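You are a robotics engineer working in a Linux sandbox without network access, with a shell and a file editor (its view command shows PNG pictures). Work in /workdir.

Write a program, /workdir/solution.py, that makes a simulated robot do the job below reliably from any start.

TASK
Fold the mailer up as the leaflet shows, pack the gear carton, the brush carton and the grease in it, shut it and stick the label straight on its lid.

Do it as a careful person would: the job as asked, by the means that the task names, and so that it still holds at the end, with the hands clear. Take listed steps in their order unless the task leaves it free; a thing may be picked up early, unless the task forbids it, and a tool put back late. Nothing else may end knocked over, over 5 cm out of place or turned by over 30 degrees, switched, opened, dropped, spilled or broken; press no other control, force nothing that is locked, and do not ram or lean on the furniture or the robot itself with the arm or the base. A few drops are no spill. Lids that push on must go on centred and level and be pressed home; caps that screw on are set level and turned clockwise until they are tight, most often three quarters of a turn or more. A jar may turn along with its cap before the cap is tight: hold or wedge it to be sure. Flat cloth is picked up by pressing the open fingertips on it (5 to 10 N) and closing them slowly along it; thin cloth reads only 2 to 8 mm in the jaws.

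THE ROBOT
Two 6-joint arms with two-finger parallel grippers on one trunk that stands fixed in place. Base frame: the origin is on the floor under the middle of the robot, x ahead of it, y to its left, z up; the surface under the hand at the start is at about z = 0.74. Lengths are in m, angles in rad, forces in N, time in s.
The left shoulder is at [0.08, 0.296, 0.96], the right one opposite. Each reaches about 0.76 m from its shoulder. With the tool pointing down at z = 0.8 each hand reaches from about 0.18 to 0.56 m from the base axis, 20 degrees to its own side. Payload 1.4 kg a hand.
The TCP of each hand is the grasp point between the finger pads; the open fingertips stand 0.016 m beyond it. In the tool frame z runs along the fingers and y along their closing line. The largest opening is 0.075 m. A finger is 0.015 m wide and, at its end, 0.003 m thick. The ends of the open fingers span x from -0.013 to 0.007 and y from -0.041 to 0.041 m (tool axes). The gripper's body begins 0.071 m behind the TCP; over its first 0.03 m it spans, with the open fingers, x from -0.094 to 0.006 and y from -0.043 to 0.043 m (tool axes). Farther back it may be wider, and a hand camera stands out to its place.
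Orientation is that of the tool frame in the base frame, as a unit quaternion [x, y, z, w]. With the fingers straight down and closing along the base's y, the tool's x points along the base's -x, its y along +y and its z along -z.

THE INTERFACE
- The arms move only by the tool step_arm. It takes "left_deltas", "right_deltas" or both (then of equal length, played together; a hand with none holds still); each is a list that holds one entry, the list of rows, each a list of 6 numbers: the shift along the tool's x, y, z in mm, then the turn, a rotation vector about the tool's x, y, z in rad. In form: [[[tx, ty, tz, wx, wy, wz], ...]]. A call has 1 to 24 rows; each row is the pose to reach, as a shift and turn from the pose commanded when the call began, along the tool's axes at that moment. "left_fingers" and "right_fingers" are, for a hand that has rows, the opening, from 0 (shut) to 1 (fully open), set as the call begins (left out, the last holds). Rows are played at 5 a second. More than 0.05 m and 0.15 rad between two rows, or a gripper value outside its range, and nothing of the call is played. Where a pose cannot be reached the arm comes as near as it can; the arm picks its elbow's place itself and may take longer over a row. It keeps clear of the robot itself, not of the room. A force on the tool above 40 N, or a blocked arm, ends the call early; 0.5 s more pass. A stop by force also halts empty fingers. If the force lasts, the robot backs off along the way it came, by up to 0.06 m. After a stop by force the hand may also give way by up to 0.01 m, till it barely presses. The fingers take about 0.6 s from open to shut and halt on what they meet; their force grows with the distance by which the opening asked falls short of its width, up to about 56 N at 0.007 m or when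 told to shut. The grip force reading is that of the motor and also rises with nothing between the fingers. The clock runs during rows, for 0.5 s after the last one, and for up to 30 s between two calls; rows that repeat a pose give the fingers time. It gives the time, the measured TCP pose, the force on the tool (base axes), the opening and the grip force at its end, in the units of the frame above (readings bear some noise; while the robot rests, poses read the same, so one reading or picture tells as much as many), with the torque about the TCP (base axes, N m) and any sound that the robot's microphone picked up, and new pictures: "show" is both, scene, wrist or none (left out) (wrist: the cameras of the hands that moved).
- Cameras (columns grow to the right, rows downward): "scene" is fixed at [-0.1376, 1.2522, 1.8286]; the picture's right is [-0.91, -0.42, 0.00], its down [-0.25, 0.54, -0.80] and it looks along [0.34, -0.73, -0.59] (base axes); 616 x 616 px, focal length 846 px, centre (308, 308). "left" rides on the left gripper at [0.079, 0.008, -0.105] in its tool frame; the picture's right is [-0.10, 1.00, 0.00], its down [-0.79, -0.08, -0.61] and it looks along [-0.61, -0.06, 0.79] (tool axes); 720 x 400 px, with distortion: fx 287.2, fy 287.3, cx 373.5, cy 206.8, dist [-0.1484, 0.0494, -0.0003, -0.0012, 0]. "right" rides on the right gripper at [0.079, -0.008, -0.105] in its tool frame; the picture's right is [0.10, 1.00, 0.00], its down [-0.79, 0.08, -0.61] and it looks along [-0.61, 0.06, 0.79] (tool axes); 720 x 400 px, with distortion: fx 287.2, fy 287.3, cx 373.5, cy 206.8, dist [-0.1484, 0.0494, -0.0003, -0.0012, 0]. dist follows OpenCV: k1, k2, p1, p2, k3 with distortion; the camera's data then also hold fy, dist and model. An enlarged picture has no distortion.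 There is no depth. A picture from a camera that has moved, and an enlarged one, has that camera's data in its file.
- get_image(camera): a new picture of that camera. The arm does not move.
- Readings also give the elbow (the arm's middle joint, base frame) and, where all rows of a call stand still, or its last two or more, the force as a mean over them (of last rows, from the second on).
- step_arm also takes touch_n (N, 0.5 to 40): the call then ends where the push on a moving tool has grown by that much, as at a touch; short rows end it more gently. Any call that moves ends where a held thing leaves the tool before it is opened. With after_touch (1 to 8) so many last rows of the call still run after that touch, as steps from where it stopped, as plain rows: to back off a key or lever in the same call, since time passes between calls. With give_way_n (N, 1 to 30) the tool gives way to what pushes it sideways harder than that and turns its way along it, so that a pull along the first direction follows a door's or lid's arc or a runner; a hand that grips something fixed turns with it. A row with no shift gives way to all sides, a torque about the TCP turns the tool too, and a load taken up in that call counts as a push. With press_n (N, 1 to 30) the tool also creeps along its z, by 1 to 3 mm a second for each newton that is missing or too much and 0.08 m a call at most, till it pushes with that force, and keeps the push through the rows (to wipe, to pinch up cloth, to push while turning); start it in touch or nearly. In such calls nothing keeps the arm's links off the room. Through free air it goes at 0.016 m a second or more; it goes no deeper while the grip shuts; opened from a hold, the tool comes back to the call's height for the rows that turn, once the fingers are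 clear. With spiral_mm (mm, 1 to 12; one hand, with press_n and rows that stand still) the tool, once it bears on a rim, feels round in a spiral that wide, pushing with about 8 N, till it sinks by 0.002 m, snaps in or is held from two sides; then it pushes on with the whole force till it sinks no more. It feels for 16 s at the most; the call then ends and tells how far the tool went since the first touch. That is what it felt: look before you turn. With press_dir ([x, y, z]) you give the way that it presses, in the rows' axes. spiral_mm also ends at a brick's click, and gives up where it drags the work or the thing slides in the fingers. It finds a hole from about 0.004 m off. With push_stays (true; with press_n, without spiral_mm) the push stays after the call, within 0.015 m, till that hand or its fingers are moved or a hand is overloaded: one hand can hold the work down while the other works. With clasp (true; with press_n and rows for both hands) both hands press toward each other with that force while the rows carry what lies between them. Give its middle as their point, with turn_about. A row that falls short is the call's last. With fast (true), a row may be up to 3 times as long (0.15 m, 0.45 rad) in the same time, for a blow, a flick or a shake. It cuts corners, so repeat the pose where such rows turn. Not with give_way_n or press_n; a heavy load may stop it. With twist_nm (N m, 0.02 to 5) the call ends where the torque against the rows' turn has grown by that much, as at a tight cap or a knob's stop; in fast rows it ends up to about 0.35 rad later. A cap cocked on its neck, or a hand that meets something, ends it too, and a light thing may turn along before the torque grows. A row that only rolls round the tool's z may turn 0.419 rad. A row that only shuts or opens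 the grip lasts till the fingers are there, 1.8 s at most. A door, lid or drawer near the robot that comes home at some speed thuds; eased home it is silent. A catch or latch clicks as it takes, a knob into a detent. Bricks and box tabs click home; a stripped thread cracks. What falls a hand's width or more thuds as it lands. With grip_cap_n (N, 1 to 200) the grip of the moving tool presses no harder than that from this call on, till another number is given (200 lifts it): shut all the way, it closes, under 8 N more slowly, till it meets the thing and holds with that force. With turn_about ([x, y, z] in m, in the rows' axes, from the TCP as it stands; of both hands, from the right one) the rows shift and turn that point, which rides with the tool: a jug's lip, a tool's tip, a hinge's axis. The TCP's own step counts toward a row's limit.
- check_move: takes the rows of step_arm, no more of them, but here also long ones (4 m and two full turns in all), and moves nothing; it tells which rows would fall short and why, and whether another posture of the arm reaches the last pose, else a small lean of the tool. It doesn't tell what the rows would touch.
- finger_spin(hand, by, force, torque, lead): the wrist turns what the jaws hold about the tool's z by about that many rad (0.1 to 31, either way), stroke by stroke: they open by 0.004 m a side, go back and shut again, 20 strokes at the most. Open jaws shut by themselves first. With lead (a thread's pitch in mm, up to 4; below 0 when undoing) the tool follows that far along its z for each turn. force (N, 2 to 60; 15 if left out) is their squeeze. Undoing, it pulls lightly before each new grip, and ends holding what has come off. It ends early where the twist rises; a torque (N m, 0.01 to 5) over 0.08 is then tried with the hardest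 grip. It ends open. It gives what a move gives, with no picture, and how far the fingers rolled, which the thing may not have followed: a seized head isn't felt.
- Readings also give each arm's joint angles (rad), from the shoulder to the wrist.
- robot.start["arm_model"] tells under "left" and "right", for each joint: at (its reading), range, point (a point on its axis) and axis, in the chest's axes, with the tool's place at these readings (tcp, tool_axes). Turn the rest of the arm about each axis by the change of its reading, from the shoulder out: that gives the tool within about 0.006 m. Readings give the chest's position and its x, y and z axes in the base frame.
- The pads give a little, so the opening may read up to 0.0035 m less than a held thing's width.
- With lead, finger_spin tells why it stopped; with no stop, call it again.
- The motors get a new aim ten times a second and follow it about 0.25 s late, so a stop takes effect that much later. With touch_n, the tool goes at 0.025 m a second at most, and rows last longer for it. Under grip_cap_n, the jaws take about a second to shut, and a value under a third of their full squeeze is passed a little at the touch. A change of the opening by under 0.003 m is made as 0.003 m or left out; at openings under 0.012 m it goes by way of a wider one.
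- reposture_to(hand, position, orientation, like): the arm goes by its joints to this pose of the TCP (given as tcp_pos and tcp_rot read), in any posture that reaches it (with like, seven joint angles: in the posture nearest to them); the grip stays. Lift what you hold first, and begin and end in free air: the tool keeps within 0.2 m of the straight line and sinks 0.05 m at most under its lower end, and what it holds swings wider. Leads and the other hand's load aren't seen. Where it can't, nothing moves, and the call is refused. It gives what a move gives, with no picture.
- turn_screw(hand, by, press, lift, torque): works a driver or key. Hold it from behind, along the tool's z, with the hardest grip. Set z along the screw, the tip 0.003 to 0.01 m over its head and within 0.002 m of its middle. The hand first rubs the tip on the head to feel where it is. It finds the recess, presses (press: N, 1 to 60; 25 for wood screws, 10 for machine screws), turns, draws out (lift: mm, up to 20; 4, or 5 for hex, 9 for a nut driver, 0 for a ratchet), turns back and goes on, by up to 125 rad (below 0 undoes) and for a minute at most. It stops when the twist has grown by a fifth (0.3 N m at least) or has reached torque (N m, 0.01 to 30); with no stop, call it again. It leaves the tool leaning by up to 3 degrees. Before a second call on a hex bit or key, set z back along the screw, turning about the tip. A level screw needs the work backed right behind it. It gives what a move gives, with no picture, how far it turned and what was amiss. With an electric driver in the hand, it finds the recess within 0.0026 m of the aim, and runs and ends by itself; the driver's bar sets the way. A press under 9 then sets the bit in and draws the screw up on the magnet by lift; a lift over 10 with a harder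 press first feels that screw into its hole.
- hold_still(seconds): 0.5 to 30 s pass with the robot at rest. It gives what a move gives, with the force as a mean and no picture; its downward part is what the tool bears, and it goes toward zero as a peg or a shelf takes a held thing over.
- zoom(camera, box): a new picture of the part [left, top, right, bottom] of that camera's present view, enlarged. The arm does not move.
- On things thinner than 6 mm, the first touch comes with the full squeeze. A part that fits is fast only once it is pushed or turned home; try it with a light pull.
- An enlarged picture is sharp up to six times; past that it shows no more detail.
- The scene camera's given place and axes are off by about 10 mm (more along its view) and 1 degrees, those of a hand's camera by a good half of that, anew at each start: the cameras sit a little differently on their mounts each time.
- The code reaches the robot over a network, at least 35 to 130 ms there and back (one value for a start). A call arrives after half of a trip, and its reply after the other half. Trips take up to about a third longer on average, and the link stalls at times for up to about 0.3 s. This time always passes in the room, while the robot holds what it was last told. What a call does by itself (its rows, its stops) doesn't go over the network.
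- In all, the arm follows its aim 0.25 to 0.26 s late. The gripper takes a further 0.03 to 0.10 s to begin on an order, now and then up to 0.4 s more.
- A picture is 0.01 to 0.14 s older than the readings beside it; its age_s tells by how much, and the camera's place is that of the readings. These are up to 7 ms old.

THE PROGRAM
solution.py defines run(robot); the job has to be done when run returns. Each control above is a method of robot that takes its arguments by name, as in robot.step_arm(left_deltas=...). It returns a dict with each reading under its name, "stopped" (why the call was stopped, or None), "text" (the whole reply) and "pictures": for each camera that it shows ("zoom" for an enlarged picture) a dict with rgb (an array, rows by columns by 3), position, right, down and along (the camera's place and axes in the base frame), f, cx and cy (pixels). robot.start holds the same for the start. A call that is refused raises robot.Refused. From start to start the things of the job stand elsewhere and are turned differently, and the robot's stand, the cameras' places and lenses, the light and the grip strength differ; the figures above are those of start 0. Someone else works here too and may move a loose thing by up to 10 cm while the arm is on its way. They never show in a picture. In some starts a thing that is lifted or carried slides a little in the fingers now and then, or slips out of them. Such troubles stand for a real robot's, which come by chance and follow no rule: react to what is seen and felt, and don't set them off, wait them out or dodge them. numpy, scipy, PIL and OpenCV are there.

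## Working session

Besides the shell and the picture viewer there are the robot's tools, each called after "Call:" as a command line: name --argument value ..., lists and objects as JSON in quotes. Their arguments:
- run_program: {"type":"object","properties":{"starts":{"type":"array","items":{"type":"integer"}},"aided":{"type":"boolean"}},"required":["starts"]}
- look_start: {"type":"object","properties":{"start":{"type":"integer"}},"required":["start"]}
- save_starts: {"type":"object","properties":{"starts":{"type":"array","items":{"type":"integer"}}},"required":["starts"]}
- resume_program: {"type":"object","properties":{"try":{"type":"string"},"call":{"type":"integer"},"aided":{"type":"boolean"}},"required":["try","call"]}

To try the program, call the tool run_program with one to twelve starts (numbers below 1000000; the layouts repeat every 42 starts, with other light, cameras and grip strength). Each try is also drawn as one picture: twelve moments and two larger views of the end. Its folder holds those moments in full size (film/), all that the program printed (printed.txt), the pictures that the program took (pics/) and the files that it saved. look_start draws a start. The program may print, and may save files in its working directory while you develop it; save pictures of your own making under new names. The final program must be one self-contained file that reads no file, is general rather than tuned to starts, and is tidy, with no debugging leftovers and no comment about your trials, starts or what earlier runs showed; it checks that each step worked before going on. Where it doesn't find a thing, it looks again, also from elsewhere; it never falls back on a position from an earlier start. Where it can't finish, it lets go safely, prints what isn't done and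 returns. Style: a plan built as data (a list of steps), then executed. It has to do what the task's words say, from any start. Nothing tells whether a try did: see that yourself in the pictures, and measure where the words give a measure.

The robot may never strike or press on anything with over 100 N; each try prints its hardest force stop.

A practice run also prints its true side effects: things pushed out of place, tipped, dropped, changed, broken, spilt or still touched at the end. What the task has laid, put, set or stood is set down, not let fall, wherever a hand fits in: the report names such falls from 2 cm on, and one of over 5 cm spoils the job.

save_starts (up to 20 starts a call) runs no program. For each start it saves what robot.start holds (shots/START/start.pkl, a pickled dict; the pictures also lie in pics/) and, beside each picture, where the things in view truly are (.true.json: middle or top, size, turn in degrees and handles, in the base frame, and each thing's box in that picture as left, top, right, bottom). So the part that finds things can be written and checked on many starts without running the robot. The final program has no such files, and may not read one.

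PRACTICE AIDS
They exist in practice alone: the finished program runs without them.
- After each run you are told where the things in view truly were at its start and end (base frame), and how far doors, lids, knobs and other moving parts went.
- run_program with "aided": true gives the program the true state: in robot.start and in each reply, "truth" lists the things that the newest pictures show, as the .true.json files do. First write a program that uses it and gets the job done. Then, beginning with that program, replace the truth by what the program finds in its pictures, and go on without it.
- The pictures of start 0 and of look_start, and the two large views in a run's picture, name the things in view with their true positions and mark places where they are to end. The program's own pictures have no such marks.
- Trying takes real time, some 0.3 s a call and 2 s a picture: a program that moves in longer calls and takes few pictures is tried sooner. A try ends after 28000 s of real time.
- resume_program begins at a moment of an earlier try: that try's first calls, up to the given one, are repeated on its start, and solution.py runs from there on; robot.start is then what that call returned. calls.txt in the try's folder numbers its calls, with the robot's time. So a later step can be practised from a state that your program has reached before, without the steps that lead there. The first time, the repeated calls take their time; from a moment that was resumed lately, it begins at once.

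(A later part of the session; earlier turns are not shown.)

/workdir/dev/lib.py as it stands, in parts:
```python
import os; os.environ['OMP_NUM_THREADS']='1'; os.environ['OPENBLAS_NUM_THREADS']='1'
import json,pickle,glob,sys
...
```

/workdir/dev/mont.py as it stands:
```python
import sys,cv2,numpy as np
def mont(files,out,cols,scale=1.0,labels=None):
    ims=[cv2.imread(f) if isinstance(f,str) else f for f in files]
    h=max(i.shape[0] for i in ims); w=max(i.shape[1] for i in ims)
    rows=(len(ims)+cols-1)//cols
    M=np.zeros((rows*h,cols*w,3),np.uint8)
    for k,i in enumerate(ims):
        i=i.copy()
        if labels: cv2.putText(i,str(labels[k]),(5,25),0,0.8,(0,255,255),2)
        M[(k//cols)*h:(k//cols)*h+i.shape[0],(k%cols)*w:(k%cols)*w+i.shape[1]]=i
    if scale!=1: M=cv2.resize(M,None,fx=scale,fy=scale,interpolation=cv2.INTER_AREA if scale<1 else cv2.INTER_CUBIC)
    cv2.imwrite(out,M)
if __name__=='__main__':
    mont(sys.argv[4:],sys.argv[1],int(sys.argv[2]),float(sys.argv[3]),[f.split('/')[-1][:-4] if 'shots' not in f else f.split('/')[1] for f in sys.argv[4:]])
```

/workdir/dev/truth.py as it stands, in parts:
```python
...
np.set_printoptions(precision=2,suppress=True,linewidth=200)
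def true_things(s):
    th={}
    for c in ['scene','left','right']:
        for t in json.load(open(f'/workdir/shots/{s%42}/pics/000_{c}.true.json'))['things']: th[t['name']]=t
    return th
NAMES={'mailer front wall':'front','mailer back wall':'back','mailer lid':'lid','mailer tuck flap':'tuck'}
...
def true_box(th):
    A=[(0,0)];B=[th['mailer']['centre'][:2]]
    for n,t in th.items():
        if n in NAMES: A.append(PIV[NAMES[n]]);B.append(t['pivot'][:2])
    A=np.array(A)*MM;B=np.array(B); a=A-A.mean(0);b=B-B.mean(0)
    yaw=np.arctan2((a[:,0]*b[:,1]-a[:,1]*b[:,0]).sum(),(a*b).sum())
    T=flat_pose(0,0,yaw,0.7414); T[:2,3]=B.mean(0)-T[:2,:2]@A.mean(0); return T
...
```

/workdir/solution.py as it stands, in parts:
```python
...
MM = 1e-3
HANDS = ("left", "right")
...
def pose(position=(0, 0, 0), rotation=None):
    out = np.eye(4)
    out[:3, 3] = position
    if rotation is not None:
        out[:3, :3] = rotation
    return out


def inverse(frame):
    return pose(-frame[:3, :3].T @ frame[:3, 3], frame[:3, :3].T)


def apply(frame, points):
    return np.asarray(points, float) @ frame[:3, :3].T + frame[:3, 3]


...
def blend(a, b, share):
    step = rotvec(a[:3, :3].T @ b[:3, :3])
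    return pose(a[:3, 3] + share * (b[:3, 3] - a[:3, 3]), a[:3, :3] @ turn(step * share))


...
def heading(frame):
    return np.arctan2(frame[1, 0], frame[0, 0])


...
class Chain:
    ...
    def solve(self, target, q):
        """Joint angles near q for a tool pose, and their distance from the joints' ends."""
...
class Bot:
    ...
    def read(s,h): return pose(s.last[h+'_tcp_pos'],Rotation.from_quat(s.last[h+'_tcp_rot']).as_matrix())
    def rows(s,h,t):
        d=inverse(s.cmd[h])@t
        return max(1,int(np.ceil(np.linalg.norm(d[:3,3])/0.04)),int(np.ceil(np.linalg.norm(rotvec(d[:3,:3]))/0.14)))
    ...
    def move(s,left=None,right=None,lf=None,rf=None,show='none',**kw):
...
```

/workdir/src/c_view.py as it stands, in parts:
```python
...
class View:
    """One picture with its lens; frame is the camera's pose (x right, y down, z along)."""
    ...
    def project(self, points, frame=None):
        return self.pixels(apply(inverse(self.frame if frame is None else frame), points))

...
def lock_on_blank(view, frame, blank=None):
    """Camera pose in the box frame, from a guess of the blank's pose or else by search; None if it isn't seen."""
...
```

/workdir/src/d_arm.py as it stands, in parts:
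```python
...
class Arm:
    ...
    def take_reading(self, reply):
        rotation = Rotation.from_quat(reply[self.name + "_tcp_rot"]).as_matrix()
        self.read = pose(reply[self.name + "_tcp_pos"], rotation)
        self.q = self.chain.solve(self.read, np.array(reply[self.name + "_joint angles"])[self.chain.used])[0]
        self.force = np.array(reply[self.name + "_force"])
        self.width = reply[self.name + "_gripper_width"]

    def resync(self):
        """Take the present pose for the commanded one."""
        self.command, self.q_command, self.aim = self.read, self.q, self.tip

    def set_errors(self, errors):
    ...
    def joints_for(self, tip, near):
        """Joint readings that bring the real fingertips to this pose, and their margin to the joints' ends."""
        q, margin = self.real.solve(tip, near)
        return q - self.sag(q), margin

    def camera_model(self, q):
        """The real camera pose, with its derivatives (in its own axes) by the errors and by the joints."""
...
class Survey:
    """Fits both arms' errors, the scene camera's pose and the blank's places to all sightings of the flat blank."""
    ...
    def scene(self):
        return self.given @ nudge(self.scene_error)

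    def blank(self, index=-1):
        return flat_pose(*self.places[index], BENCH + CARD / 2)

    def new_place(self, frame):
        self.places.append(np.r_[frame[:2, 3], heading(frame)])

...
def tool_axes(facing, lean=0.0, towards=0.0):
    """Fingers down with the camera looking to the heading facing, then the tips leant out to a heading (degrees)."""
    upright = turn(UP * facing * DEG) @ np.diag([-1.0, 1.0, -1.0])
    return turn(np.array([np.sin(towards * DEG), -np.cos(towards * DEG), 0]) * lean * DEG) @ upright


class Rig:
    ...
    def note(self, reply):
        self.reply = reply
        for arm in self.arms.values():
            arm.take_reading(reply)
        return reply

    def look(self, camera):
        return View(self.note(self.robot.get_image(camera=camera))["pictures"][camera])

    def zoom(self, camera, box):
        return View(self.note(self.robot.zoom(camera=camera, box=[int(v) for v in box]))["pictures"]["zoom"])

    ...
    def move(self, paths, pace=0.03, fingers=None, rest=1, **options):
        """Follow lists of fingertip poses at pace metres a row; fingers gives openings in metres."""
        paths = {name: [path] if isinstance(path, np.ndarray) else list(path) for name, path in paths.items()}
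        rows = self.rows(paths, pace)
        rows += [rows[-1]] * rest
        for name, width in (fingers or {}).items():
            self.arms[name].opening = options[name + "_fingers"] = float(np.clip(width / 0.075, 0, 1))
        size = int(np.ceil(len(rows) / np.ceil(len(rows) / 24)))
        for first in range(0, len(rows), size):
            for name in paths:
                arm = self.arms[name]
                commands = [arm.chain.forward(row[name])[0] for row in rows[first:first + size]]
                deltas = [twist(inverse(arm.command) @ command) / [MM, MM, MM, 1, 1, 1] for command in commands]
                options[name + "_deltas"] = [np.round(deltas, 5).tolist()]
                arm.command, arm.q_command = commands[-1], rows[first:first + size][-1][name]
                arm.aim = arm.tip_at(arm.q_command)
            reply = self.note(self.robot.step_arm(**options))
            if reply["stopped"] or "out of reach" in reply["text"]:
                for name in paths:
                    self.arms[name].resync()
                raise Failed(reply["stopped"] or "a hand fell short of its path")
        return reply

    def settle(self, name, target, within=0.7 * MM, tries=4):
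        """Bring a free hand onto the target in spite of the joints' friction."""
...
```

```bash
cd /workdir; cat > src/e_calib.py <<'E'


# ---------------------------------------------------------------- getting to know the arms

def hand_hull(width=0.0):
    """Corner points of the hand in the fingertip frame."""
    points = []
    for s in (1, -1):
        for x0, x1, thick, z in ((-5, 6, 2.5, 0), (-36, 8, 6, -30), (-52, 8, 14, -48), (-95, 8, 24, -66),
                                 (-95, 8, 24, -87)):
            points += [(x, s * (width / MM / 2 + thick), z) for x in (x0, x1)]
        points += [(x, s * 45, z) for x in (-95, 8) for z in (-87, -117)]
        points += [(x, s * 28, z) for x in (62, 100) for z in (-103, -143)]
        points += [(x, s * 35, -240) for x in (-80, -10)]
    return np.array(points) * MM


def park_pose(arm):
    return pose([0.25, 0.40 * arm.side, 0.95], tool_axes(-20 * arm.side))


def reachable(rig, name, path):
    try:
        rig.rows({name: path}, 0.04)
    except Failed:
        return False
    return True


def sight_blank(rig, survey, camera):
    """Take a picture and, if it shows the flat blank, add it to the survey."""
    view = rig.look(camera)
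    frame = survey.scene if camera == "scene" else rig.arms[camera].tip @ rig.arms[camera].camera
    found = lock_on_blank(view, frame, survey.blank())
    if found:
        survey.add(camera, *found)
    return found is not None


def viewing_poses(arm, blank):
    """Varied poses of a hand from which its camera sees much of the blank, with their joints."""
    random = np.random.default_rng(0)
    rim, hull, found = apply(blank, RIM_POINTS), hand_hull(), []
    for _ in range(1500):
        place = random.uniform([0.24, -0.08, 0.83], [0.52, 0.26, 0.90]) * [1, arm.side, 1]
        radial = np.degrees(np.arctan2(*(place - arm.chain.point[0])[1::-1]))
        axes = tool_axes(radial + random.uniform(-100, 100), random.uniform(0, 50), radial + random.uniform(-140, 140))
        tip = pose(place, axes)
        local = apply(inverse(tip @ arm.camera), rim)
        x, y = (local[:, :2] / np.maximum(local[:, 2:], 1e-3)).T
        seen = (np.abs(x) < 1.3) & (y > -0.7) & (y < 0.55) & (np.abs(x) > 0.6 * y)
        corners = apply(tip, hull)
        if seen.mean() > 0.55 and corners[:, 2].min() > 0.825 and corners[:, 0].max() < 0.58 \
                and corners[:, 0].min() > 0.17:
            q, margin = arm.joints_for(tip, arm.q)
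            if margin > 0.15:
                found.append((tip, q))
        if len(found) == 90:
            break
    return found


def calibrate(rig, survey, name, pictures):
    """Look at the blank from the poses that tell most about this arm's errors."""
    arm = rig.arms[name]
    first = HANDS.index(name) * len(ERROR_MEAN)
    candidates = viewing_poses(arm, survey.blank())
    noise = np.array([6e-4] * 3 + [1.5e-3] * 3)
    slopes = [arm.camera_model(q)[1] / noise[:, None] for _, q in candidates]
    while pictures and candidates:
        covariance = survey.covariance[first:, first:][:len(ERROR_MEAN), :len(ERROR_MEAN)]
        gains = [np.linalg.slogdet(np.eye(6) + s @ covariance @ s.T)[1] for s in slopes]
        for k in np.argsort(gains)[::-1]:
            tip = candidates[k][0]
            middle = blend(arm.aim, tip, 0.5)
            middle[2, 3] += max(0.0, 0.85 - apply(middle, hand_hull())[:, 2].min())
            if reachable(rig, name, [middle, tip]):
                break
        else:
            return
        del candidates[k], slopes[k]
        rig.move({name: [middle, tip]}, 0.04, {name: 0.0}, rest=2)
        if sight_blank(rig, survey, name):
            survey.solve()
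            pictures -= 1


def park(rig, names=HANDS):
    """Lift the hands and take them to their sides."""
    paths = {}
    for name in names:
        arm = rig.arms[name]
        goal = park_pose(arm)
        for rise in (0.90, 0.87, 0.84, 0.0):
            lifted = arm.aim.copy()
            lifted[2, 3] = max(lifted[2, 3], rise)
            paths[name] = [lifted, goal]
            if reachable(rig, name, paths[name]):
                break
    rig.move(paths, 0.04)


def first_survey(rig):
    """Find the blank in the first pictures."""
    views = {camera: View(picture) for camera, picture in rig.robot.start["pictures"].items()}
    survey = Survey(rig.arms, views["scene"].frame)
    for camera, view in sorted(views.items(), key=lambda item: item[0] != "scene"):
        found = lock_on_blank(view, view.frame)
        if found:
            if not survey.places:
                survey.new_place(view.frame @ inverse(found[0]))
            survey.add(camera, *found)
    survey.solve()
    return survey
E
cat > dev/harness.py <<'E'


import sys,types,hashlib
def register():
    for nm in ('<run_path>','__main__','builtins_sol'):
        if nm=='__main__' and __name__=='__main__': continue
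        m=types.ModuleType(nm); m.__dict__.update(globals()); sys.modules[nm]=m
class Spy:
    def __init__(s,robot,n=0):
        s._r=robot; s.n=n; s.start=robot.start; s.Refused=robot.Refused; s.truth={}; s.log=[]; s.seen(robot.start)
    def seen(s,r):
        s.now={t['name']:t for t in r.get('truth',[])}; s.truth.update(s.now); s.t=r.get('t',getattr(s,'t',0))
    def __getattr__(s,name):
        def call(**kw):
            r=getattr(s._r,name)(**kw); s.n+=1; s.seen(r)
            s.log.append((s.n,name,{k:v for k,v in r.items() if k not in('pictures','text','truth')},{k:v for k,v in s.now.items()}))
            for line in r['text'].split('\n'):
                if 'sound' in line or 'heard' in line or 'click' in line or 'thud' in line or 'reach' in line: say('   >>',s.n,line[:150])
            return r
        return call
    def __reduce__(s): return (type(None),())
    def angles(s,*names):
        a={NAMES[k]:t['now'] for k,t in s.now.items() if k in NAMES}
        return ' '.join(f"{''.join(w[0] for w in k.split()) if ' ' in k else k}={v:.0f}" for k,v in a.items() if (k in names if names else abs(v)>0.6))
def say(*a):
    with open('log.txt','a') as f: print(*a,file=f)
def save(tag,spy,state):
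    register(); pickle.dump(state,open(f'ck_{spy.n}.pkl','wb')); say(f'## ck {tag} call {spy.n} t {spy.t}')
def load(path):
    register(); return pickle.load(open(path,'rb'))
def begin(robot):
    """calibrated rig, cached per start"""
    spy=Spy(robot); rig=Rig(spy)
    key='/workdir/dev/cache/'+hashlib.md5(np.array(robot.start['pictures']['scene']['position']).tobytes()).hexdigest()[:8]+'.pkl'
    if os.path.exists(key):
        survey=load(key)
        for h in HANDS: rig.arms[h].mount=survey.arms[h].mount; rig.arms[h].set_errors(survey.arms[h].errors); rig.arms[h].resync()
        survey.arms=rig.arms; park(rig)
    else:
        survey=first_survey(rig); park(rig); sight_blank(rig,survey,'scene'); survey.solve()
        for h in HANDS: calibrate(rig,survey,h,12); park(rig,[h])
        register(); pickle.dump(survey,open('cache_'+os.path.basename(key),'wb'))
    return spy,rig,survey
def scene_zoom(rig,survey,centre,size):
    v=View(rig.robot.start['pictures']['scene']) if not hasattr(survey,'sv') else survey.sv
    uv=v.project(np.array([centre]),survey.scene)[0]; h=v.f[0]*size/2/np.linalg.norm(survey.scene[:3,3]-centre)
    h=max(h,52); uv=np.clip(uv,h,616-h)
    return rig.zoom('scene',[uv[0]-h,uv[1]-h,uv[0]+h,uv[1]+h])
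E
cat > dev/build.sh <<'E'
#!/bin/bash
cd /workdir; mkdir -p dev/cache; for f in runs/*/cache_*.pkl; do [ -f $f ] && mv $f dev/cache/${f##*cache_}; done
cat src/*.py dev/truth.py dev/harness.py $1 > solution.py; python3 -m py_compile solution.py
E
chmod +x dev/build.sh
cat > dev/e1.py <<'E'

def run(robot):
    spy,rig,survey=begin(robot); B=survey.blank(); yaw=np.degrees(heading(B))+90
    say('blank',B[:3,3],yaw,'true',true_box(spy.truth)[:3,3])
    L,R=rig.arms['left'],rig.arms['right']
    def at(x,y,z,facing,lean=0,towards=0): return pose(apply(B,np.array([x,y,z])*MM-[0,0,CARD/2]),tool_axes(facing+yaw,lean,towards+yaw))
    def loc(a): return apply(inverse(B),a.tip[:3,3])*1e3+[0,0,1.4]
    hold=lambda z: at(-50,25,z,-45,20,-100)
    rig.move({'left':[hold(80),hold(12)]},fingers={'left':0.05}); say('arrive',loc(L))
    for k in range(3): rig.settle('left',hold(12),0.0003,1); say('settle',loc(L),L.force)
    for z in range(10,-12,-2):
        rig.move({'left':hold(z)},0.004,rest=2); say(z,loc(L),L.force)
    rig.move({'left':hold(-4)},0.004); say(loc(L),L.force)
    tip=lambda y,z: at(50,y,z,90,30,0)
    rig.move({'right':[tip(-125,80),tip(-125,10)]},fingers={'right':0}); say('arrive',loc(R))
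    for z in range(8,-8,-2):
        rig.move({'right':tip(-125,z)},0.004,rest=2); say(z,loc(R),R.force)
    rig.move({'right':tip(-125,-2)},0.004); say(loc(R),R.force)
    for y in range(-122,-107,2):
        rig.move({'right':tip(y,-2)},0.004); say(y,loc(R),R.force)
    scene_zoom(rig,survey,apply(B,[0.03,-0.08,0.02]),0.25); rig.look('right')
    for y,z in ((-108,2),(-108,6),(-107,10),(-105,16)):
        rig.move({'right':tip(y,z)},0.004); say(y,z,loc(R),R.force,spy.angles())
    scene_zoom(rig,survey,apply(B,[0.03,-0.08,0.02]),0.25)
    arc=lambda a,r=48: tip(-56.5-r*np.cos(a*DEG)-4*np.sin(a*DEG),r*np.sin(a*DEG)-3*np.cos(a*DEG)+1.4)
    rig.move({'right':arc(25)},0.004); say(loc(R),spy.angles())
    last=25
    for top in (45,70,90,110,130):
        rig.move({'right':[arc(a) for a in np.arange(last,top+1,5)]},0.006); a=spy.angles(); f=R.force; p=loc(R)
        rig.move({'right':[arc(a) for a in np.arange(top,14,-5)]},0.006); b=spy.angles(); last=15
        rig.note(spy.hold_still(seconds=3)); say(top,p,f,a,'| released',b,'| later',spy.angles())
    scene_zoom(rig,survey,apply(B,[0.03,-0.08,0.02]),0.25)
    pickle.dump(spy.log,open('spy.pkl','wb'))
E
dev/build.sh dev/e1.py
```

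```text
(no output)
```

Call:
run_program --starts '[41]' --aided true

```text
start 41: the program crashed; ended at 3 s after 2 calls; force stops 0; side effects: none; picture: runs/009_start41/film.png
truly, at the start (base frame, m): mailer middle [0.397, 0.023, 0.741], turned -95.0 degrees; gear carton middle [0.446, 0.314, 0.75], turned -104.0 degrees; mailer inside top [0.401, 0.022, 0.743], turned -95.0 degrees; brush carton middle [0.348, 0.311, 0.749], turned 49.0 degrees; grease middle [0.66, 0.24, 0.75], turned -56.0 degrees; label middle [0.436, -0.42, 0.815], turned -50.0 degrees; mailer left front ear middle [0.323, 0.144, 0.741], turned to -0.0 degrees (shut 90.0, open 0.0); mailer left inner wall middle [0.412, 0.209, 0.741], turned to 0.0 degrees (shut 90.0, open 0.0); mailer left wall top middle [0.41, 0.177, 0.741], turned to 0.0 degrees (shut 90.0, open 0.0); mailer left outer wall middle [0.407, 0.145, 0.741], turned to -0.0 degrees (shut 90.0, open 0.0); label feeder middle [0.469, -0.393, 0.777], turned -50.0 degrees; mailer left back ear middle [0.49, 0.13, 0.741], turned to 0.0 degrees (shut 90.0, open 0.0); mailer front wall middle [0.312, 0.03, 0.741], turned to 0.0 degrees (shut 90.0, open 0.0); mailer back wall middle [0.483, 0.016, 0.741], turned to -0.0 degrees (shut 90.0, open 0.0); mailer left lid wing middle [0.575, 0.112, 0.741], turned to 0.0 degrees (shut 90.0, open 0.0); mailer right inner wall middle [0.382, -0.163, 0.741], turned to 0.0 degrees (shut 90.0, open 0.0)
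truly, at the end (base frame, m): mailer middle [0.397, 0.023, 0.741], turned -95.0 degrees; gear carton middle [0.446, 0.314, 0.75], turned -104.0 degrees; mailer inside top [0.401, 0.022, 0.743], turned -95.0 degrees; brush carton middle [0.348, 0.311, 0.749], turned 49.0 degrees; grease middle [0.66, 0.24, 0.75], turned -56.0 degrees; label middle [0.436, -0.42, 0.815], turned -50.0 degrees; label feeder middle [0.469, -0.393, 0.777], turned -50.0 degrees; mailer left inner wall middle [0.412, 0.209, 0.741], turned to 0.0 degrees (shut 90.0, open 0.0); mailer left front ear middle [0.323, 0.144, 0.741], turned to -0.0 degrees (shut 90.0, open 0.0); mailer right inner wall middle [0.382, -0.163, 0.741], turned to 0.0 degrees (shut 90.0, open 0.0); mailer left wall top middle [0.41, 0.177, 0.741], turned to 0.0 degrees (shut 90.0, open 0.0); mailer left outer wall middle [0.407, 0.145, 0.741], turned to -0.0 degrees (shut 90.0, open 0.0); mailer right wall top middle [0.385, -0.132, 0.741], turned to 0.0 degrees (shut 90.0, open 0.0); mailer right front ear middle [0.304, -0.085, 0.741], turned to -0.0 degrees (shut 90.0, open 0.0); mailer right outer wall middle [0.387, -0.099, 0.741], turned to -0.0 degrees (shut 90.0, open 0.0); mailer left back ear middle [0.49, 0.13, 0.741], turned to 0.0 degrees (shut 90.0, open 0.0)
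truly, parts that move: mailer left front ear turns from 90 (shut) to 0 (open) degrees: -0 at the start, -0 to -0 on the way, -0 at the end; mailer left inner wall turns from 90 (shut) to 0 (open) degrees: 0 at the start, 0 to 0 on the way, 0 at the end; mailer left wall top turns from 90 (shut) to 0 (open) degrees: 0 at the start, 0 to 0 on the way, 0 at the end; mailer left outer wall turns from 90 (shut) to 0 (open) degrees: -0 at the start, -0 to -0 on the way, -0 at the end; mailer left back ear turns from 90 (shut) to 0 (open) degrees: 0 at the start, 0 to 0 on the way, 0 at the end; mailer front wall turns from 90 (shut) to 0 (open) degrees: 0 at the start, 0 to 0 on the way, 0 at the end; mailer back wall turns from 90 (shut) to 0 (open) degrees: -0 at the start, -0 to -0 on the way, -0 at the end; mailer left lid wing turns from 90 (shut) to 0 (open) degrees: 0 at the start, 0 to 0 on the way, 0 at the end
Traceback (most recent call last):
  File "solution.py", line 783, in run
    spy,rig,survey=begin(robot); B=survey.blank(); yaw=np.degrees(heading(B))+90
                   ~~~~~^^^^^^^
  File "solution.py", line 772, in begin
    survey=first_survey(rig); park(rig); sight_blank(rig,survey,'scene'); survey.solve()
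                                         ~~~~~~~~~~~^^^^^^^^^^^^^^^^^^^^
  File "solution.py", line 624, in sight_blank
    view = rig.look(camera)
  File "solution.py", line 538, in look
    return View(self.note(self.robot.get_image(camera=camera))["pictures"][camera])
                ~~~~~~~~~^^^^^^^^^^^^^^^^^^^^^^^^^^^^^^^^^^^^^
  File "solution.py", line 534, in note
    arm.take_reading(reply)
    ~~~~~~~~~~~~~~~~^^^^^^^
  File "solution.py", line 399, in take_reading
    rotation = Rotation.from_quat(reply[self.name + "_tcp_rot"]).as_matrix()
                                  ~~~~~^^^^^^^^^^^^^^^^^^^^^^^^
KeyError: 'left_tcp_rot'
```

```bash
cd /workdir; cat $(ls -d runs/* | tail -1)/log.txt
```

```text
cat: runs/009_start41/log.txt: No such file or directory
```

```bash
cd /workdir; python3 - <<'E'
s=open('src/d_arm.py').read()
s=s.replace('View(self.note(self.robot.get_image(camera=camera))["pictures"][camera])','View(self.robot.get_image(camera=camera)["pictures"][camera])')
s=s.replace('View(self.note(self.robot.zoom(camera=camera, box=[int(v) for v in box]))["pictures"]["zoom"])','View(self.robot.zoom(camera=camera, box=[int(v) for v in box])["pictures"]["zoom"])')
open('src/d_arm.py','w').write(s)
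s=open('dev/harness.py').read()
s=s.replace("        for h in HANDS: calibrate(rig,survey,h,12); park(rig,[h])\n        register()","        if getattr(robot,'fake',0)==1: return spy,rig,survey\n        for h in HANDS: calibrate(rig,survey,h,12); park(rig,[h])\n        register()")
open('dev/harness.py','w').write(s)
E
cat > dev/dry.py <<'E'
"""kinematic dry run: python3 dev/dry.py START | python3 dev/dry.py START CKFILE"""
import os,sys; os.environ['OMP_NUM_THREADS']='1'; os.environ['OPENBLAS_NUM_THREADS']='1'
os.makedirs('/tmp/dry',exist_ok=True); os.chdir('/tmp/dry')
if os.path.exists('log.txt'): os.remove('log.txt')
import runpy,pickle,numpy as np
G=runpy.run_path('/workdir/solution.py'); G=G['run'].__globals__
from scipy.spatial.transform import Rotation
class Fake:
    fake=1
    class Refused(Exception): pass
    def __init__(s,n):
        s.start=pickle.load(open(f'/workdir/shots/{n}/start.pkl','rb')); s.start['truth']=list(G['true_things'](n).values())
        s.r={k:v for k,v in s.start.items() if k!='pictures'}; s.r['text']=''; s.r['pictures']={}
        s.arms={h:G['Arm'](h,s.start) for h in G['HANDS']}; s.T={h:a.read for h,a in s.arms.items()}; s.q={h:a.q for h,a in s.arms.items()}; s.calls=0; s.pics=0
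        if len(sys.argv)>2:
            s.start=dict(s.start,t=1.0); s.r['t']=1.0
    def adopt(s,rig):
        for h,a in rig.arms.items(): s.T[h]=a.command; s.q[h]=a.q_command; s.put(h)
    def put(s,h):
        s.r[h+'_tcp_pos']=s.T[h][:3,3].tolist(); s.r[h+'_tcp_rot']=Rotation.from_matrix(s.T[h][:3,:3]).as_quat().tolist(); s.r[h+'_joint angles']=np.insert(s.q[h],2,0).tolist()
    def step_arm(s,**k):
        s.calls+=1
        for h in s.T:
            if h+'_deltas' in k:
                rows=np.array(k[h+'_deltas'][0]); assert len(rows)<=24; T0=s.T[h]
                for d in rows:
                    T=T0@G['nudge'](d*[1e-3,1e-3,1e-3,1,1,1]); e=G['twist'](G['inverse'](s.T[h])@T)
                    assert np.linalg.norm(e[:3])<0.05 and np.linalg.norm(e[3:])<0.15,e
                    s.T[h]=T; s.q[h],m=s.arms[h].chain.solve(T,s.q[h])
                s.put(h)
                if h+'_fingers' in k: s.r[h+'_gripper_width']=k[h+'_fingers']*0.075
        s.r['t']+=len(rows)*0.2+0.5
        return dict(s.r)
    def hold_still(s,**k): return dict(s.r)
    def get_image(s,camera): s.pics+=1; return dict(text='',pictures={camera:s.start['pictures'][camera]},truth=s.start['truth'])
    def zoom(s,camera,box): s.pics+=1; return dict(text='',pictures={'zoom':s.start['pictures'][camera]},truth=s.start['truth'])
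f=Fake(int(sys.argv[1])); G['run'](f); print('dry ok: calls',f.calls,'pics',f.pics,'t',round(f.r['t']))
E
dev/build.sh dev/e1.py; python3 dev/dry.py 41
```

```text
dry ok: calls 49 pics 5 t 84
```

Call:
run_program --starts '[41]' --aided true

```text
start 41: the program ran to its end; ended at 217 s after 112 calls; force stops 0; side effects: sp box is still touched; picture: runs/010_start41/film.png
truly, at the start (base frame, m): mailer middle [0.397, 0.023, 0.741], turned -95.0 degrees; gear carton middle [0.446, 0.314, 0.75], turned -104.0 degrees; mailer inside top [0.401, 0.022, 0.743], turned -95.0 degrees; brush carton middle [0.348, 0.311, 0.749], turned 49.0 degrees; grease middle [0.66, 0.24, 0.75], turned -56.0 degrees; label middle [0.436, -0.42, 0.815], turned -50.0 degrees; mailer left front ear middle [0.323, 0.144, 0.741], turned to -0.0 degrees (shut 90.0, open 0.0); mailer left inner wall middle [0.412, 0.209, 0.741], turned to 0.0 degrees (shut 90.0, open 0.0); mailer left wall top middle [0.41, 0.177, 0.741], turned to 0.0 degrees (shut 90.0, open 0.0); mailer left outer wall middle [0.407, 0.145, 0.741], turned to -0.0 degrees (shut 90.0, open 0.0); label feeder middle [0.469, -0.393, 0.777], turned -50.0 degrees; mailer left back ear middle [0.49, 0.13, 0.741], turned to 0.0 degrees (shut 90.0, open 0.0); mailer front wall middle [0.312, 0.03, 0.741], turned to 0.0 degrees (shut 90.0, open 0.0); mailer back wall middle [0.483, 0.016, 0.741], turned to -0.0 degrees (shut 90.0, open 0.0); mailer left lid wing middle [0.575, 0.112, 0.741], turned to 0.0 degrees (shut 90.0, open 0.0); mailer right inner wall middle [0.382, -0.163, 0.741], turned to 0.0 degrees (shut 90.0, open 0.0)
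truly, at the end (base frame, m): mailer middle [0.399, 0.022, 0.741], turned -94.0 degrees; gear carton middle [0.446, 0.314, 0.75], turned -104.0 degrees; mailer inside top [0.403, 0.021, 0.743], turned -94.0 degrees; brush carton middle [0.348, 0.311, 0.749], turned 49.0 degrees; grease middle [0.66, 0.24, 0.75], turned -56.0 degrees; label middle [0.436, -0.42, 0.815], turned -50.0 degrees; mailer front wall middle [0.314, 0.027, 0.742], turned to 1.3 degrees (shut 90.0, open 0.0); mailer left outer wall middle [0.407, 0.144, 0.742], turned to 0.0 degrees (shut 90.0, open 0.0); mailer right front ear middle [0.307, -0.088, 0.742], turned to -0.0 degrees (shut 90.0, open 0.0); mailer left back ear middle [0.49, 0.131, 0.742], turned to 0.0 degrees (shut 90.0, open 0.0); mailer back wall middle [0.484, 0.016, 0.741], turned to 0.0 degrees (shut 90.0, open 0.0); mailer left wall top middle [0.409, 0.176, 0.742], turned to -0.0 degrees (shut 90.0, open 0.0); mailer left front ear middle [0.322, 0.142, 0.742], turned to -0.0 degrees (shut 90.0, open 0.0); mailer left inner wall middle [0.411, 0.208, 0.742], turned to -0.0 degrees (shut 90.0, open 0.0); mailer right outer wall middle [0.391, -0.101, 0.742], turned to -0.0 degrees (shut 90.0, open 0.0); mailer left lid wing middle [0.576, 0.113, 0.742], turned to 0.0 degrees (shut 90.0, open 0.0)
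truly, parts that move: mailer left front ear turns from 90 (shut) to 0 (open) degrees: -0 at the start, -0 to -0 on the way, -0 at the end; mailer left inner wall turns from 90 (shut) to 0 (open) degrees: 0 at the start, 0 to 0 on the way, -0 at the end; mailer left wall top turns from 90 (shut) to 0 (open) degrees: 0 at the start, 0 to 0 on the way, -0 at the end; mailer left outer wall turns from 90 (shut) to 0 (open) degrees: -0 at the start, -0 to -0 on the way, 0 at the end; mailer left back ear turns from 90 (shut) to 0 (open) degrees: 0 at the start, 0 to 0 on the way, 0 at the end; mailer front wall turns from 90 (shut) to 0 (open) degrees: 0 at the start, 0 to 1.3 on the way, 1.3 at the end; mailer back wall turns from 90 (shut) to 0 (open) degrees: -0 at the start, -0 to -0 on the way, 0 at the end; mailer left lid wing turns from 90 (shut) to 0 (open) degrees: 0 at the start, 0 to 0 on the way, 0 at the end
```

```bash
cd /workdir; cat $(ls -d runs/* | tail -1)/log.txt
```

```text
blank [0.4  0.02 0.74] -4.62631118314026 true [0.4  0.02 0.74]
arrive [-50.87  25.94  15.96]
settle [-50.22  25.19  12.65] [-1.9  1.4  0. ]
settle [-49.7   25.04  12.25] [-1.8  0.7  0.1]
settle [-49.49  24.86  11.06] [-0.7  0.6  1. ]
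10 [-50.7   24.24  11.21] [-0.3  0.3  0.2]
8 [-50.42  24.82  10.96] [-2.1  1.1 -0.1]
6 [-50.02  24.72  10.44] [-2.6  0.7  1.9]
4 [-50.13  24.68  10.21] [-2.4  1.6  2.4]
2 [-50.04  24.7   10.11] [-0.4  0.6  2.3]
0 [-49.94  24.58   9.98] [-2.1  1.5  3.5]
-2 [-49.93  24.61   9.91] [0.2 0.8 3.8]
-4 [-49.93  24.61   9.81] [0.8 1.2 4.7]
-6 [-50.14  24.69   9.71] [-0.2  0.7  5.1]
-8 [-50.31  24.91   9.7 ] [-3.   1.5  6.8]
-10 [-49.88  24.64   9.7 ] [-3.6  0.9  7.9]
[-49.99  24.73   9.9 ] [-1.8  0.3  5.5]
arrive [  49.73 -125.15   11.7 ]
8 [  50.09 -125.42    9.6 ] [-0.5 -1.   1.1]
6 [  50.32 -125.5     7.61] [ 0.7  0.1 -0.1]
4 [  49.53 -125.52    6.04] [ 0.6 -0.9  1.1]
2 [  49.52 -125.19    3.87] [ 0.1 -0.8  1.3]
0 [  49.67 -125.38    1.68] [-0.3 -0.6  0.4]
-2 [  49.7  -125.55   -0.5 ] [ 0.1 -1.   1.5]
-4 [  49.15 -124.84   -2.36] [-0.2 -0.1  0.8]
-6 [  49.78 -125.39   -4.97] [-0.3 -0.8  0.7]
[  50.96 -125.64   -4.41] [ 0.8  0.7 -0.7]
-122 [  50.82 -122.73   -3.67] [-0.4  1.2 -0.2]
-120 [  51.15 -121.68   -3.45] [-0.2  1.5 -0.4]
-118 [  51.17 -119.56   -3.02] [ 0.3 -0.1 -1.3]
-116 [  50.71 -117.58   -2.69] [-0.4  0.4 -0.2]
-114 [  50.54 -115.26   -2.41] [-0.4  0.4 -1. ]
-112 [  50.62 -113.84   -2.39] [-0.9 -0.1  0.3]
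-110 [  50.86 -113.12   -2.82] [-1.3 -0.4 -0.3]
-108 [  50.93 -112.84   -3.12] [-1.6 -1.6  0.3]
-108 2 [  52.19 -111.85   -2.42] [-1.1  0.3 -1.2] 
-108 6 [  52.26 -111.4     2.6 ] [-0.7 -0.1 -1.5] front=1
-107 10 [  50.25 -108.86    7.45] [-0.2  0.1 -0.6] front=1
-105 16 [  50.15 -106.8    13.61] [ 0.4 -0.1 -1.2] front=1
[  49.83 -104.01   16.61] front=1
45 [ 50.29 -95.1   30.33] [-1.5  0.2 -1. ] front=1 | released front=1 | later front=1
70 [ 50.01 -77.28  44.58] [-0.3 -0.4 -0.2] front=1 | released front=1 | later front=1
90 [ 50.63 -60.77  49.78] [ 0.2 -0.3 -0.3] front=1 | released front=1 | later front=1
110 [ 50.17 -44.01  48.69] [-0.9 -1.5  0.8] front=1 | released front=1 | later front=1
130 [ 50.07 -28.7   42.47] [-1.5 -2.1  0.7] front=1 | released front=1 | later front=1
```

```bash
cd /workdir; d=runs/010_start41; ls -l --time-style=full-iso $d/solution.py $d/log.txt $d/cache* | cut -c30-; python3 dev/mont.py v/m1.png 2 1 $(ls $d/pics/*.png | tail -4)
```

```text
22 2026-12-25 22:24:23.422761173 +0000 runs/010_start41/cache_cd100d42.pkl
53 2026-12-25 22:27:24.884173335 +0000 runs/010_start41/log.txt
74 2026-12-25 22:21:48.337040303 +0000 runs/010_start41/solution.py
```

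View /workdir/v/m1.png

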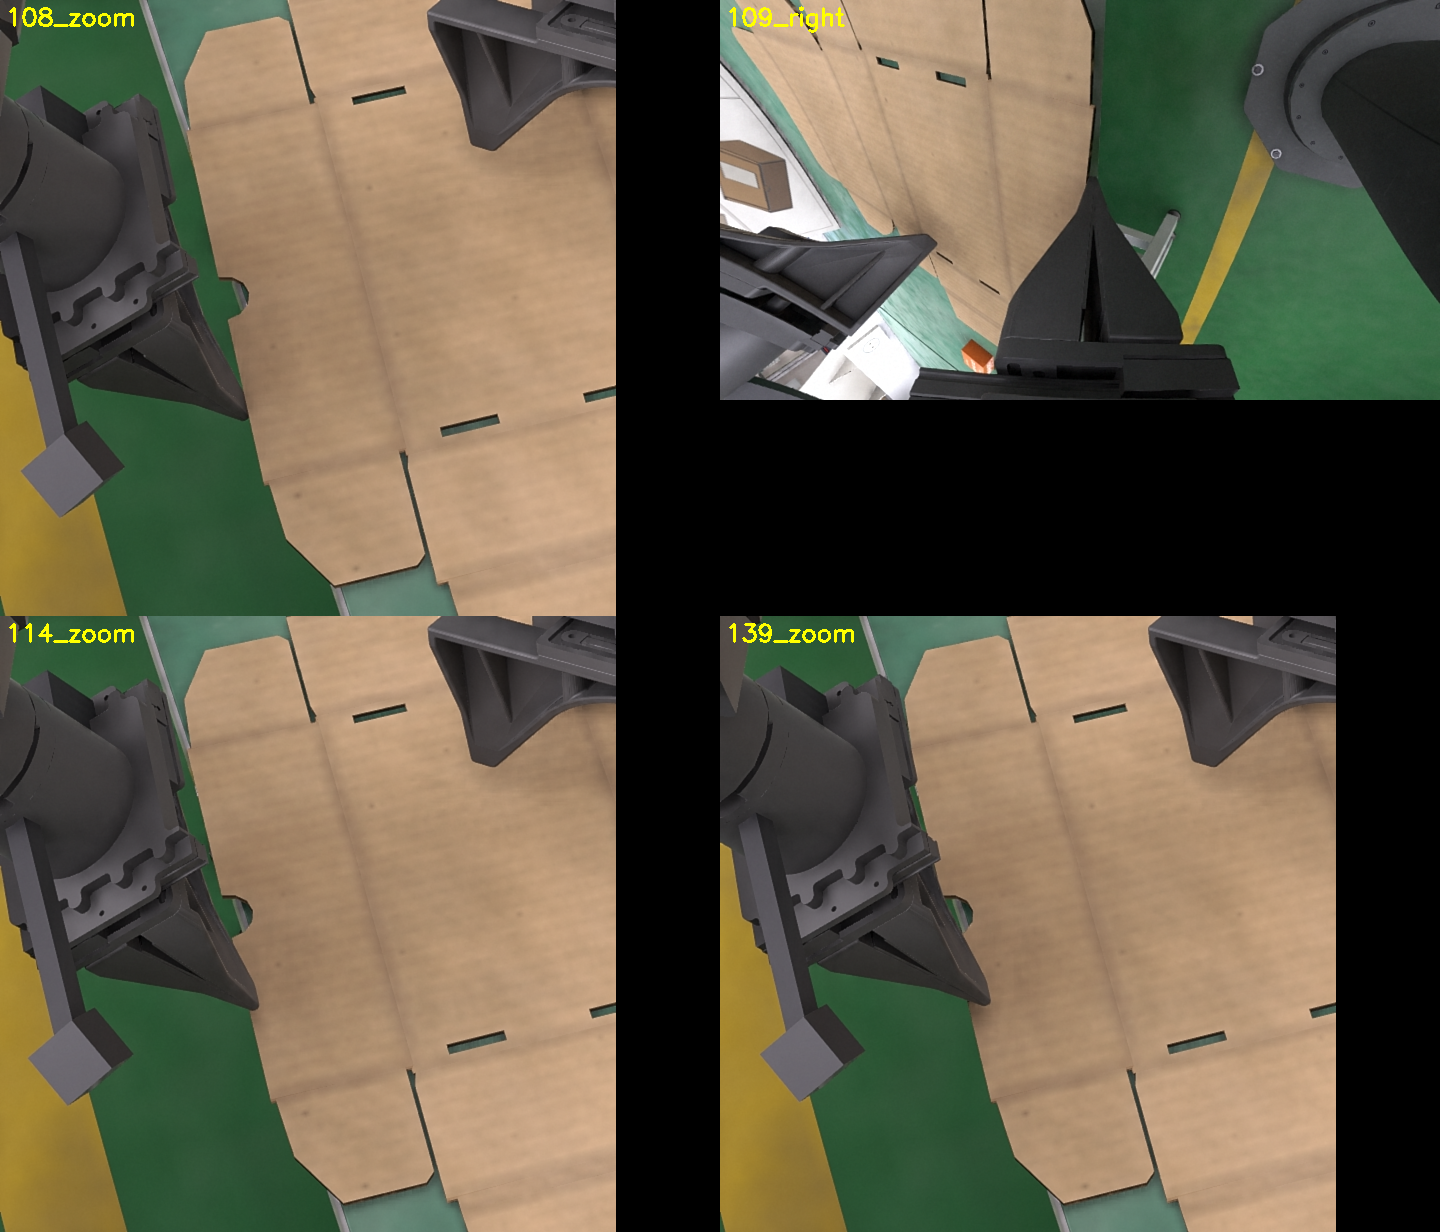

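```bash
cd /workdir; cat > dev/e1.py <<'E'

def run(robot):
    spy,rig,survey=begin(robot); B=survey.blank(); yaw=np.degrees(heading(B))+90
    L,R=rig.arms['left'],rig.arms['right']
    def at(x,y,z,facing,lean=0,towards=0): return pose(apply(B,np.array([x,y,z])*MM-[0,0,CARD/2]),tool_axes(facing+yaw,lean,towards+yaw))
    def loc(a): return apply(inverse(B),a.tip[:3,3])*1e3+[0,0,1.4]
    hold=lambda z: at(-30,20,z,-90,20,-90)
    rig.move({'left':[hold(80),hold(12)]},fingers={'left':0.05})
    rig.move({'left':hold(-25)},0.006); say(loc(L),L.force)
    tip=lambda y,z: at(50,y,z,90,45,0)
    rig.move({'right':[tip(-130,80),tip(-130,-9)]},fingers={'right':0}); say('arrive',loc(R))
    for y,z in ((-107,-8),(-105,0),(-104,6),(-102,12)):
        rig.move({'right':tip(y,z)},0.004); say(y,z,loc(R),R.force,spy.angles())
    scene_zoom(rig,survey,apply(B,[0.03,-0.08,0.02]),0.25)
    arc=lambda a,r=44: tip(-56.5-r*np.cos(a*DEG)-3*np.sin(a*DEG),r*np.sin(a*DEG)-3*np.cos(a*DEG)+1.4)
    last=25
    for top in (30,50,70,90,110,130,150):
        rig.move({'right':[arc(a) for a in np.arange(last,top+1,10)]+[arc(top)]},0.008); a=spy.angles(); f=R.force; p=loc(R)
        last=max(10,top-70)
        rig.move({'right':[arc(a) for a in np.arange(top,last-1,-10)]},0.01); b=spy.angles()
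        rig.note(spy.hold_still(seconds=2)); say(top,p,f,a,'| released',b,'| later',spy.angles())
    rig.move({'right':[arc(a) for a in np.arange(last,19,-10)]},0.01); say(spy.angles())
    rig.note(spy.hold_still(seconds=10)); say(spy.angles())
    scene_zoom(rig,survey,apply(B,[0.03,-0.08,0.02]),0.25)
    # edge lift of the right inner wall
    t2=lambda x,z: at(x,0,z,0,30,90)
    rig.move({'right':[tip(-130,100),t2(225,60),t2(225,10)]}); rig.move({'right':t2(225,-5)},0.004); say(loc(R),R.force)
    rig.look('right')
    rig.move({'right':t2(200,-3)},0.005); say(loc(R),R.force,spy.angles())
    for x,z in ((200,3),(200,8),(200,14),(198,22),(196,32)):
        rig.move({'right':t2(x,z)},0.004); say(x,z,loc(R),R.force,spy.angles())
    scene_zoom(rig,survey,apply(B,[0.15,0,0.02]),0.25)
    pickle.dump(spy.log,open('spy.pkl','wb'))
E
dev/build.sh dev/e1.py; python3 dev/dry.py 41
```

```text
dry ok: calls 31 pics 4 t 65
```

Call:
run_program --starts '[41]' --aided true

```text
start 41: the program crashed; ended at 13 s after 4 calls; force stops 0; side effects: sp box is still touched; picture: runs/011_start41/film.png
truly, at the start (base frame, m): mailer middle [0.397, 0.023, 0.741], turned -95.0 degrees; gear carton middle [0.446, 0.314, 0.75], turned -104.0 degrees; mailer inside top [0.401, 0.022, 0.743], turned -95.0 degrees; brush carton middle [0.348, 0.311, 0.749], turned 49.0 degrees; grease middle [0.66, 0.24, 0.75], turned -56.0 degrees; label middle [0.436, -0.42, 0.815], turned -50.0 degrees; mailer left front ear middle [0.323, 0.144, 0.741], turned to -0.0 degrees (shut 90.0, open 0.0); mailer left inner wall middle [0.412, 0.209, 0.741], turned to 0.0 degrees (shut 90.0, open 0.0); mailer left wall top middle [0.41, 0.177, 0.741], turned to 0.0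 degrees (shut 90.0, open 0.0); mailer left outer wall middle [0.407, 0.145, 0.741], turned to -0.0 degrees (shut 90.0, open 0.0); label feeder middle [0.469, -0.393, 0.777], turned -50.0 degrees; mailer left back ear middle [0.49, 0.13, 0.741], turned to 0.0 degrees (shut 90.0, open 0.0); mailer front wall middle [0.312, 0.03, 0.741], turned to 0.0 degrees (shut 90.0, open 0.0); mailer back wall middle [0.483, 0.016, 0.741], turned to -0.0 degrees (shut 90.0, open 0.0); mailer left lid wing middle [0.575, 0.112, 0.741], turned to 0.0 degrees (shut 90.0, open 0.0); mailer right inner wall middle [0.382, -0.163, 0.741], turned to 0.0 degrees (shut 90.0, open 0.0)
truly, at the end (base frame, m): mailer middle [0.397, 0.023, 0.741], turned -95.0 degrees; gear carton middle [0.446, 0.314, 0.75], turned -104.0 degrees; mailer inside top [0.401, 0.022, 0.743], turned -95.0 degrees; brush carton middle [0.348, 0.311, 0.749], turned 49.0 degrees; grease middle [0.66, 0.24, 0.75], turned -56.0 degrees; label middle [0.436, -0.42, 0.815], turned -50.0 degrees; mailer back wall middle [0.483, 0.016, 0.741], turned to 0.0 degrees (shut 90.0, open 0.0); mailer left outer wall middle [0.407, 0.145, 0.741], turned to 0.0 degrees (shut 90.0, open 0.0); mailer front wall middle [0.312, 0.03, 0.741], turned to 0.0 degrees (shut 90.0, open 0.0); mailer left back ear middle [0.49, 0.13, 0.741], turned to 0.0 degrees (shut 90.0, open 0.0); mailer right front ear middle [0.304, -0.085, 0.742], turned to -0.0 degrees (shut 90.0, open 0.0); mailer left wall top middle [0.41, 0.177, 0.742], turned to -0.0 degrees (shut 90.0, open 0.0); mailer left front ear middle [0.323, 0.144, 0.741], turned to 0.0 degrees (shut 90.0, open 0.0); mailer left inner wall middle [0.412, 0.209, 0.742], turned to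 -0.0 degrees (shut 90.0, open 0.0); mailer lid middle [0.566, 0.009, 0.742], turned to -0.0 degrees (shut 90.0, open 0.0); mailer left lid wing middle [0.575, 0.112, 0.742], turned to 0.0 degrees (shut 90.0, open 0.0)
truly, parts that move: mailer left front ear turns from 90 (shut) to 0 (open) degrees: -0 at the start, -0 to -0 on the way, 0 at the end; mailer left inner wall turns from 90 (shut) to 0 (open) degrees: 0 at the start, 0 to 0 on the way, -0 at the end; mailer left wall top turns from 90 (shut) to 0 (open) degrees: 0 at the start, 0 to 0 on the way, -0 at the end; mailer left outer wall turns from 90 (shut) to 0 (open) degrees: -0 at the start, -0 to -0 on the way, 0 at the end; mailer left back ear turns from 90 (shut) to 0 (open) degrees: 0 at the start, 0 to 0 on the way, 0 at the end; mailer front wall turns from 90 (shut) to 0 (open) degrees: 0 at the start, 0 to 0 on the way, 0 at the end; mailer back wall turns from 90 (shut) to 0 (open) degrees: -0 at the start, -0 to -0 on the way, 0 at the end; mailer left lid wing turns from 90 (shut) to 0 (open) degrees: 0 at the start, 0 to 0 on the way, 0 at the end
Traceback (most recent call last):
  File "solution.py", line 792, in run
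    rig.move({'right':[tip(-130,80),tip(-130,-9)]},fingers={'right':0}); say('arrive',loc(R))
    ~~~~~~~~^^^^^^^^^^^^^^^^^^^^^^^^^^^^^^^^^^^^^^^^^^^^^^^^^^^^^^^^^^^
  File "solution.py", line 582, in move
    raise Failed(reply["stopped"] or "a hand fell short of its path")
<run_path>.Failed: a hand fell short of its path
```

```bash
cd /workdir; d=$(ls -d runs/* | tail -1); cat $d/log.txt;  python3 dev/mont.py v/m1.png 2 0.8 $(ls $d/pics/*.png | tail -4)
```

```text
[-30.77  21.48   2.97] [-6.3  4.3 12.8]
   >> 4 right hand out of reach, approached as far as the arm can: row 16 (row 16: the arm would meet the robot's body; short by 0.029 m and 0.0 rad)
```

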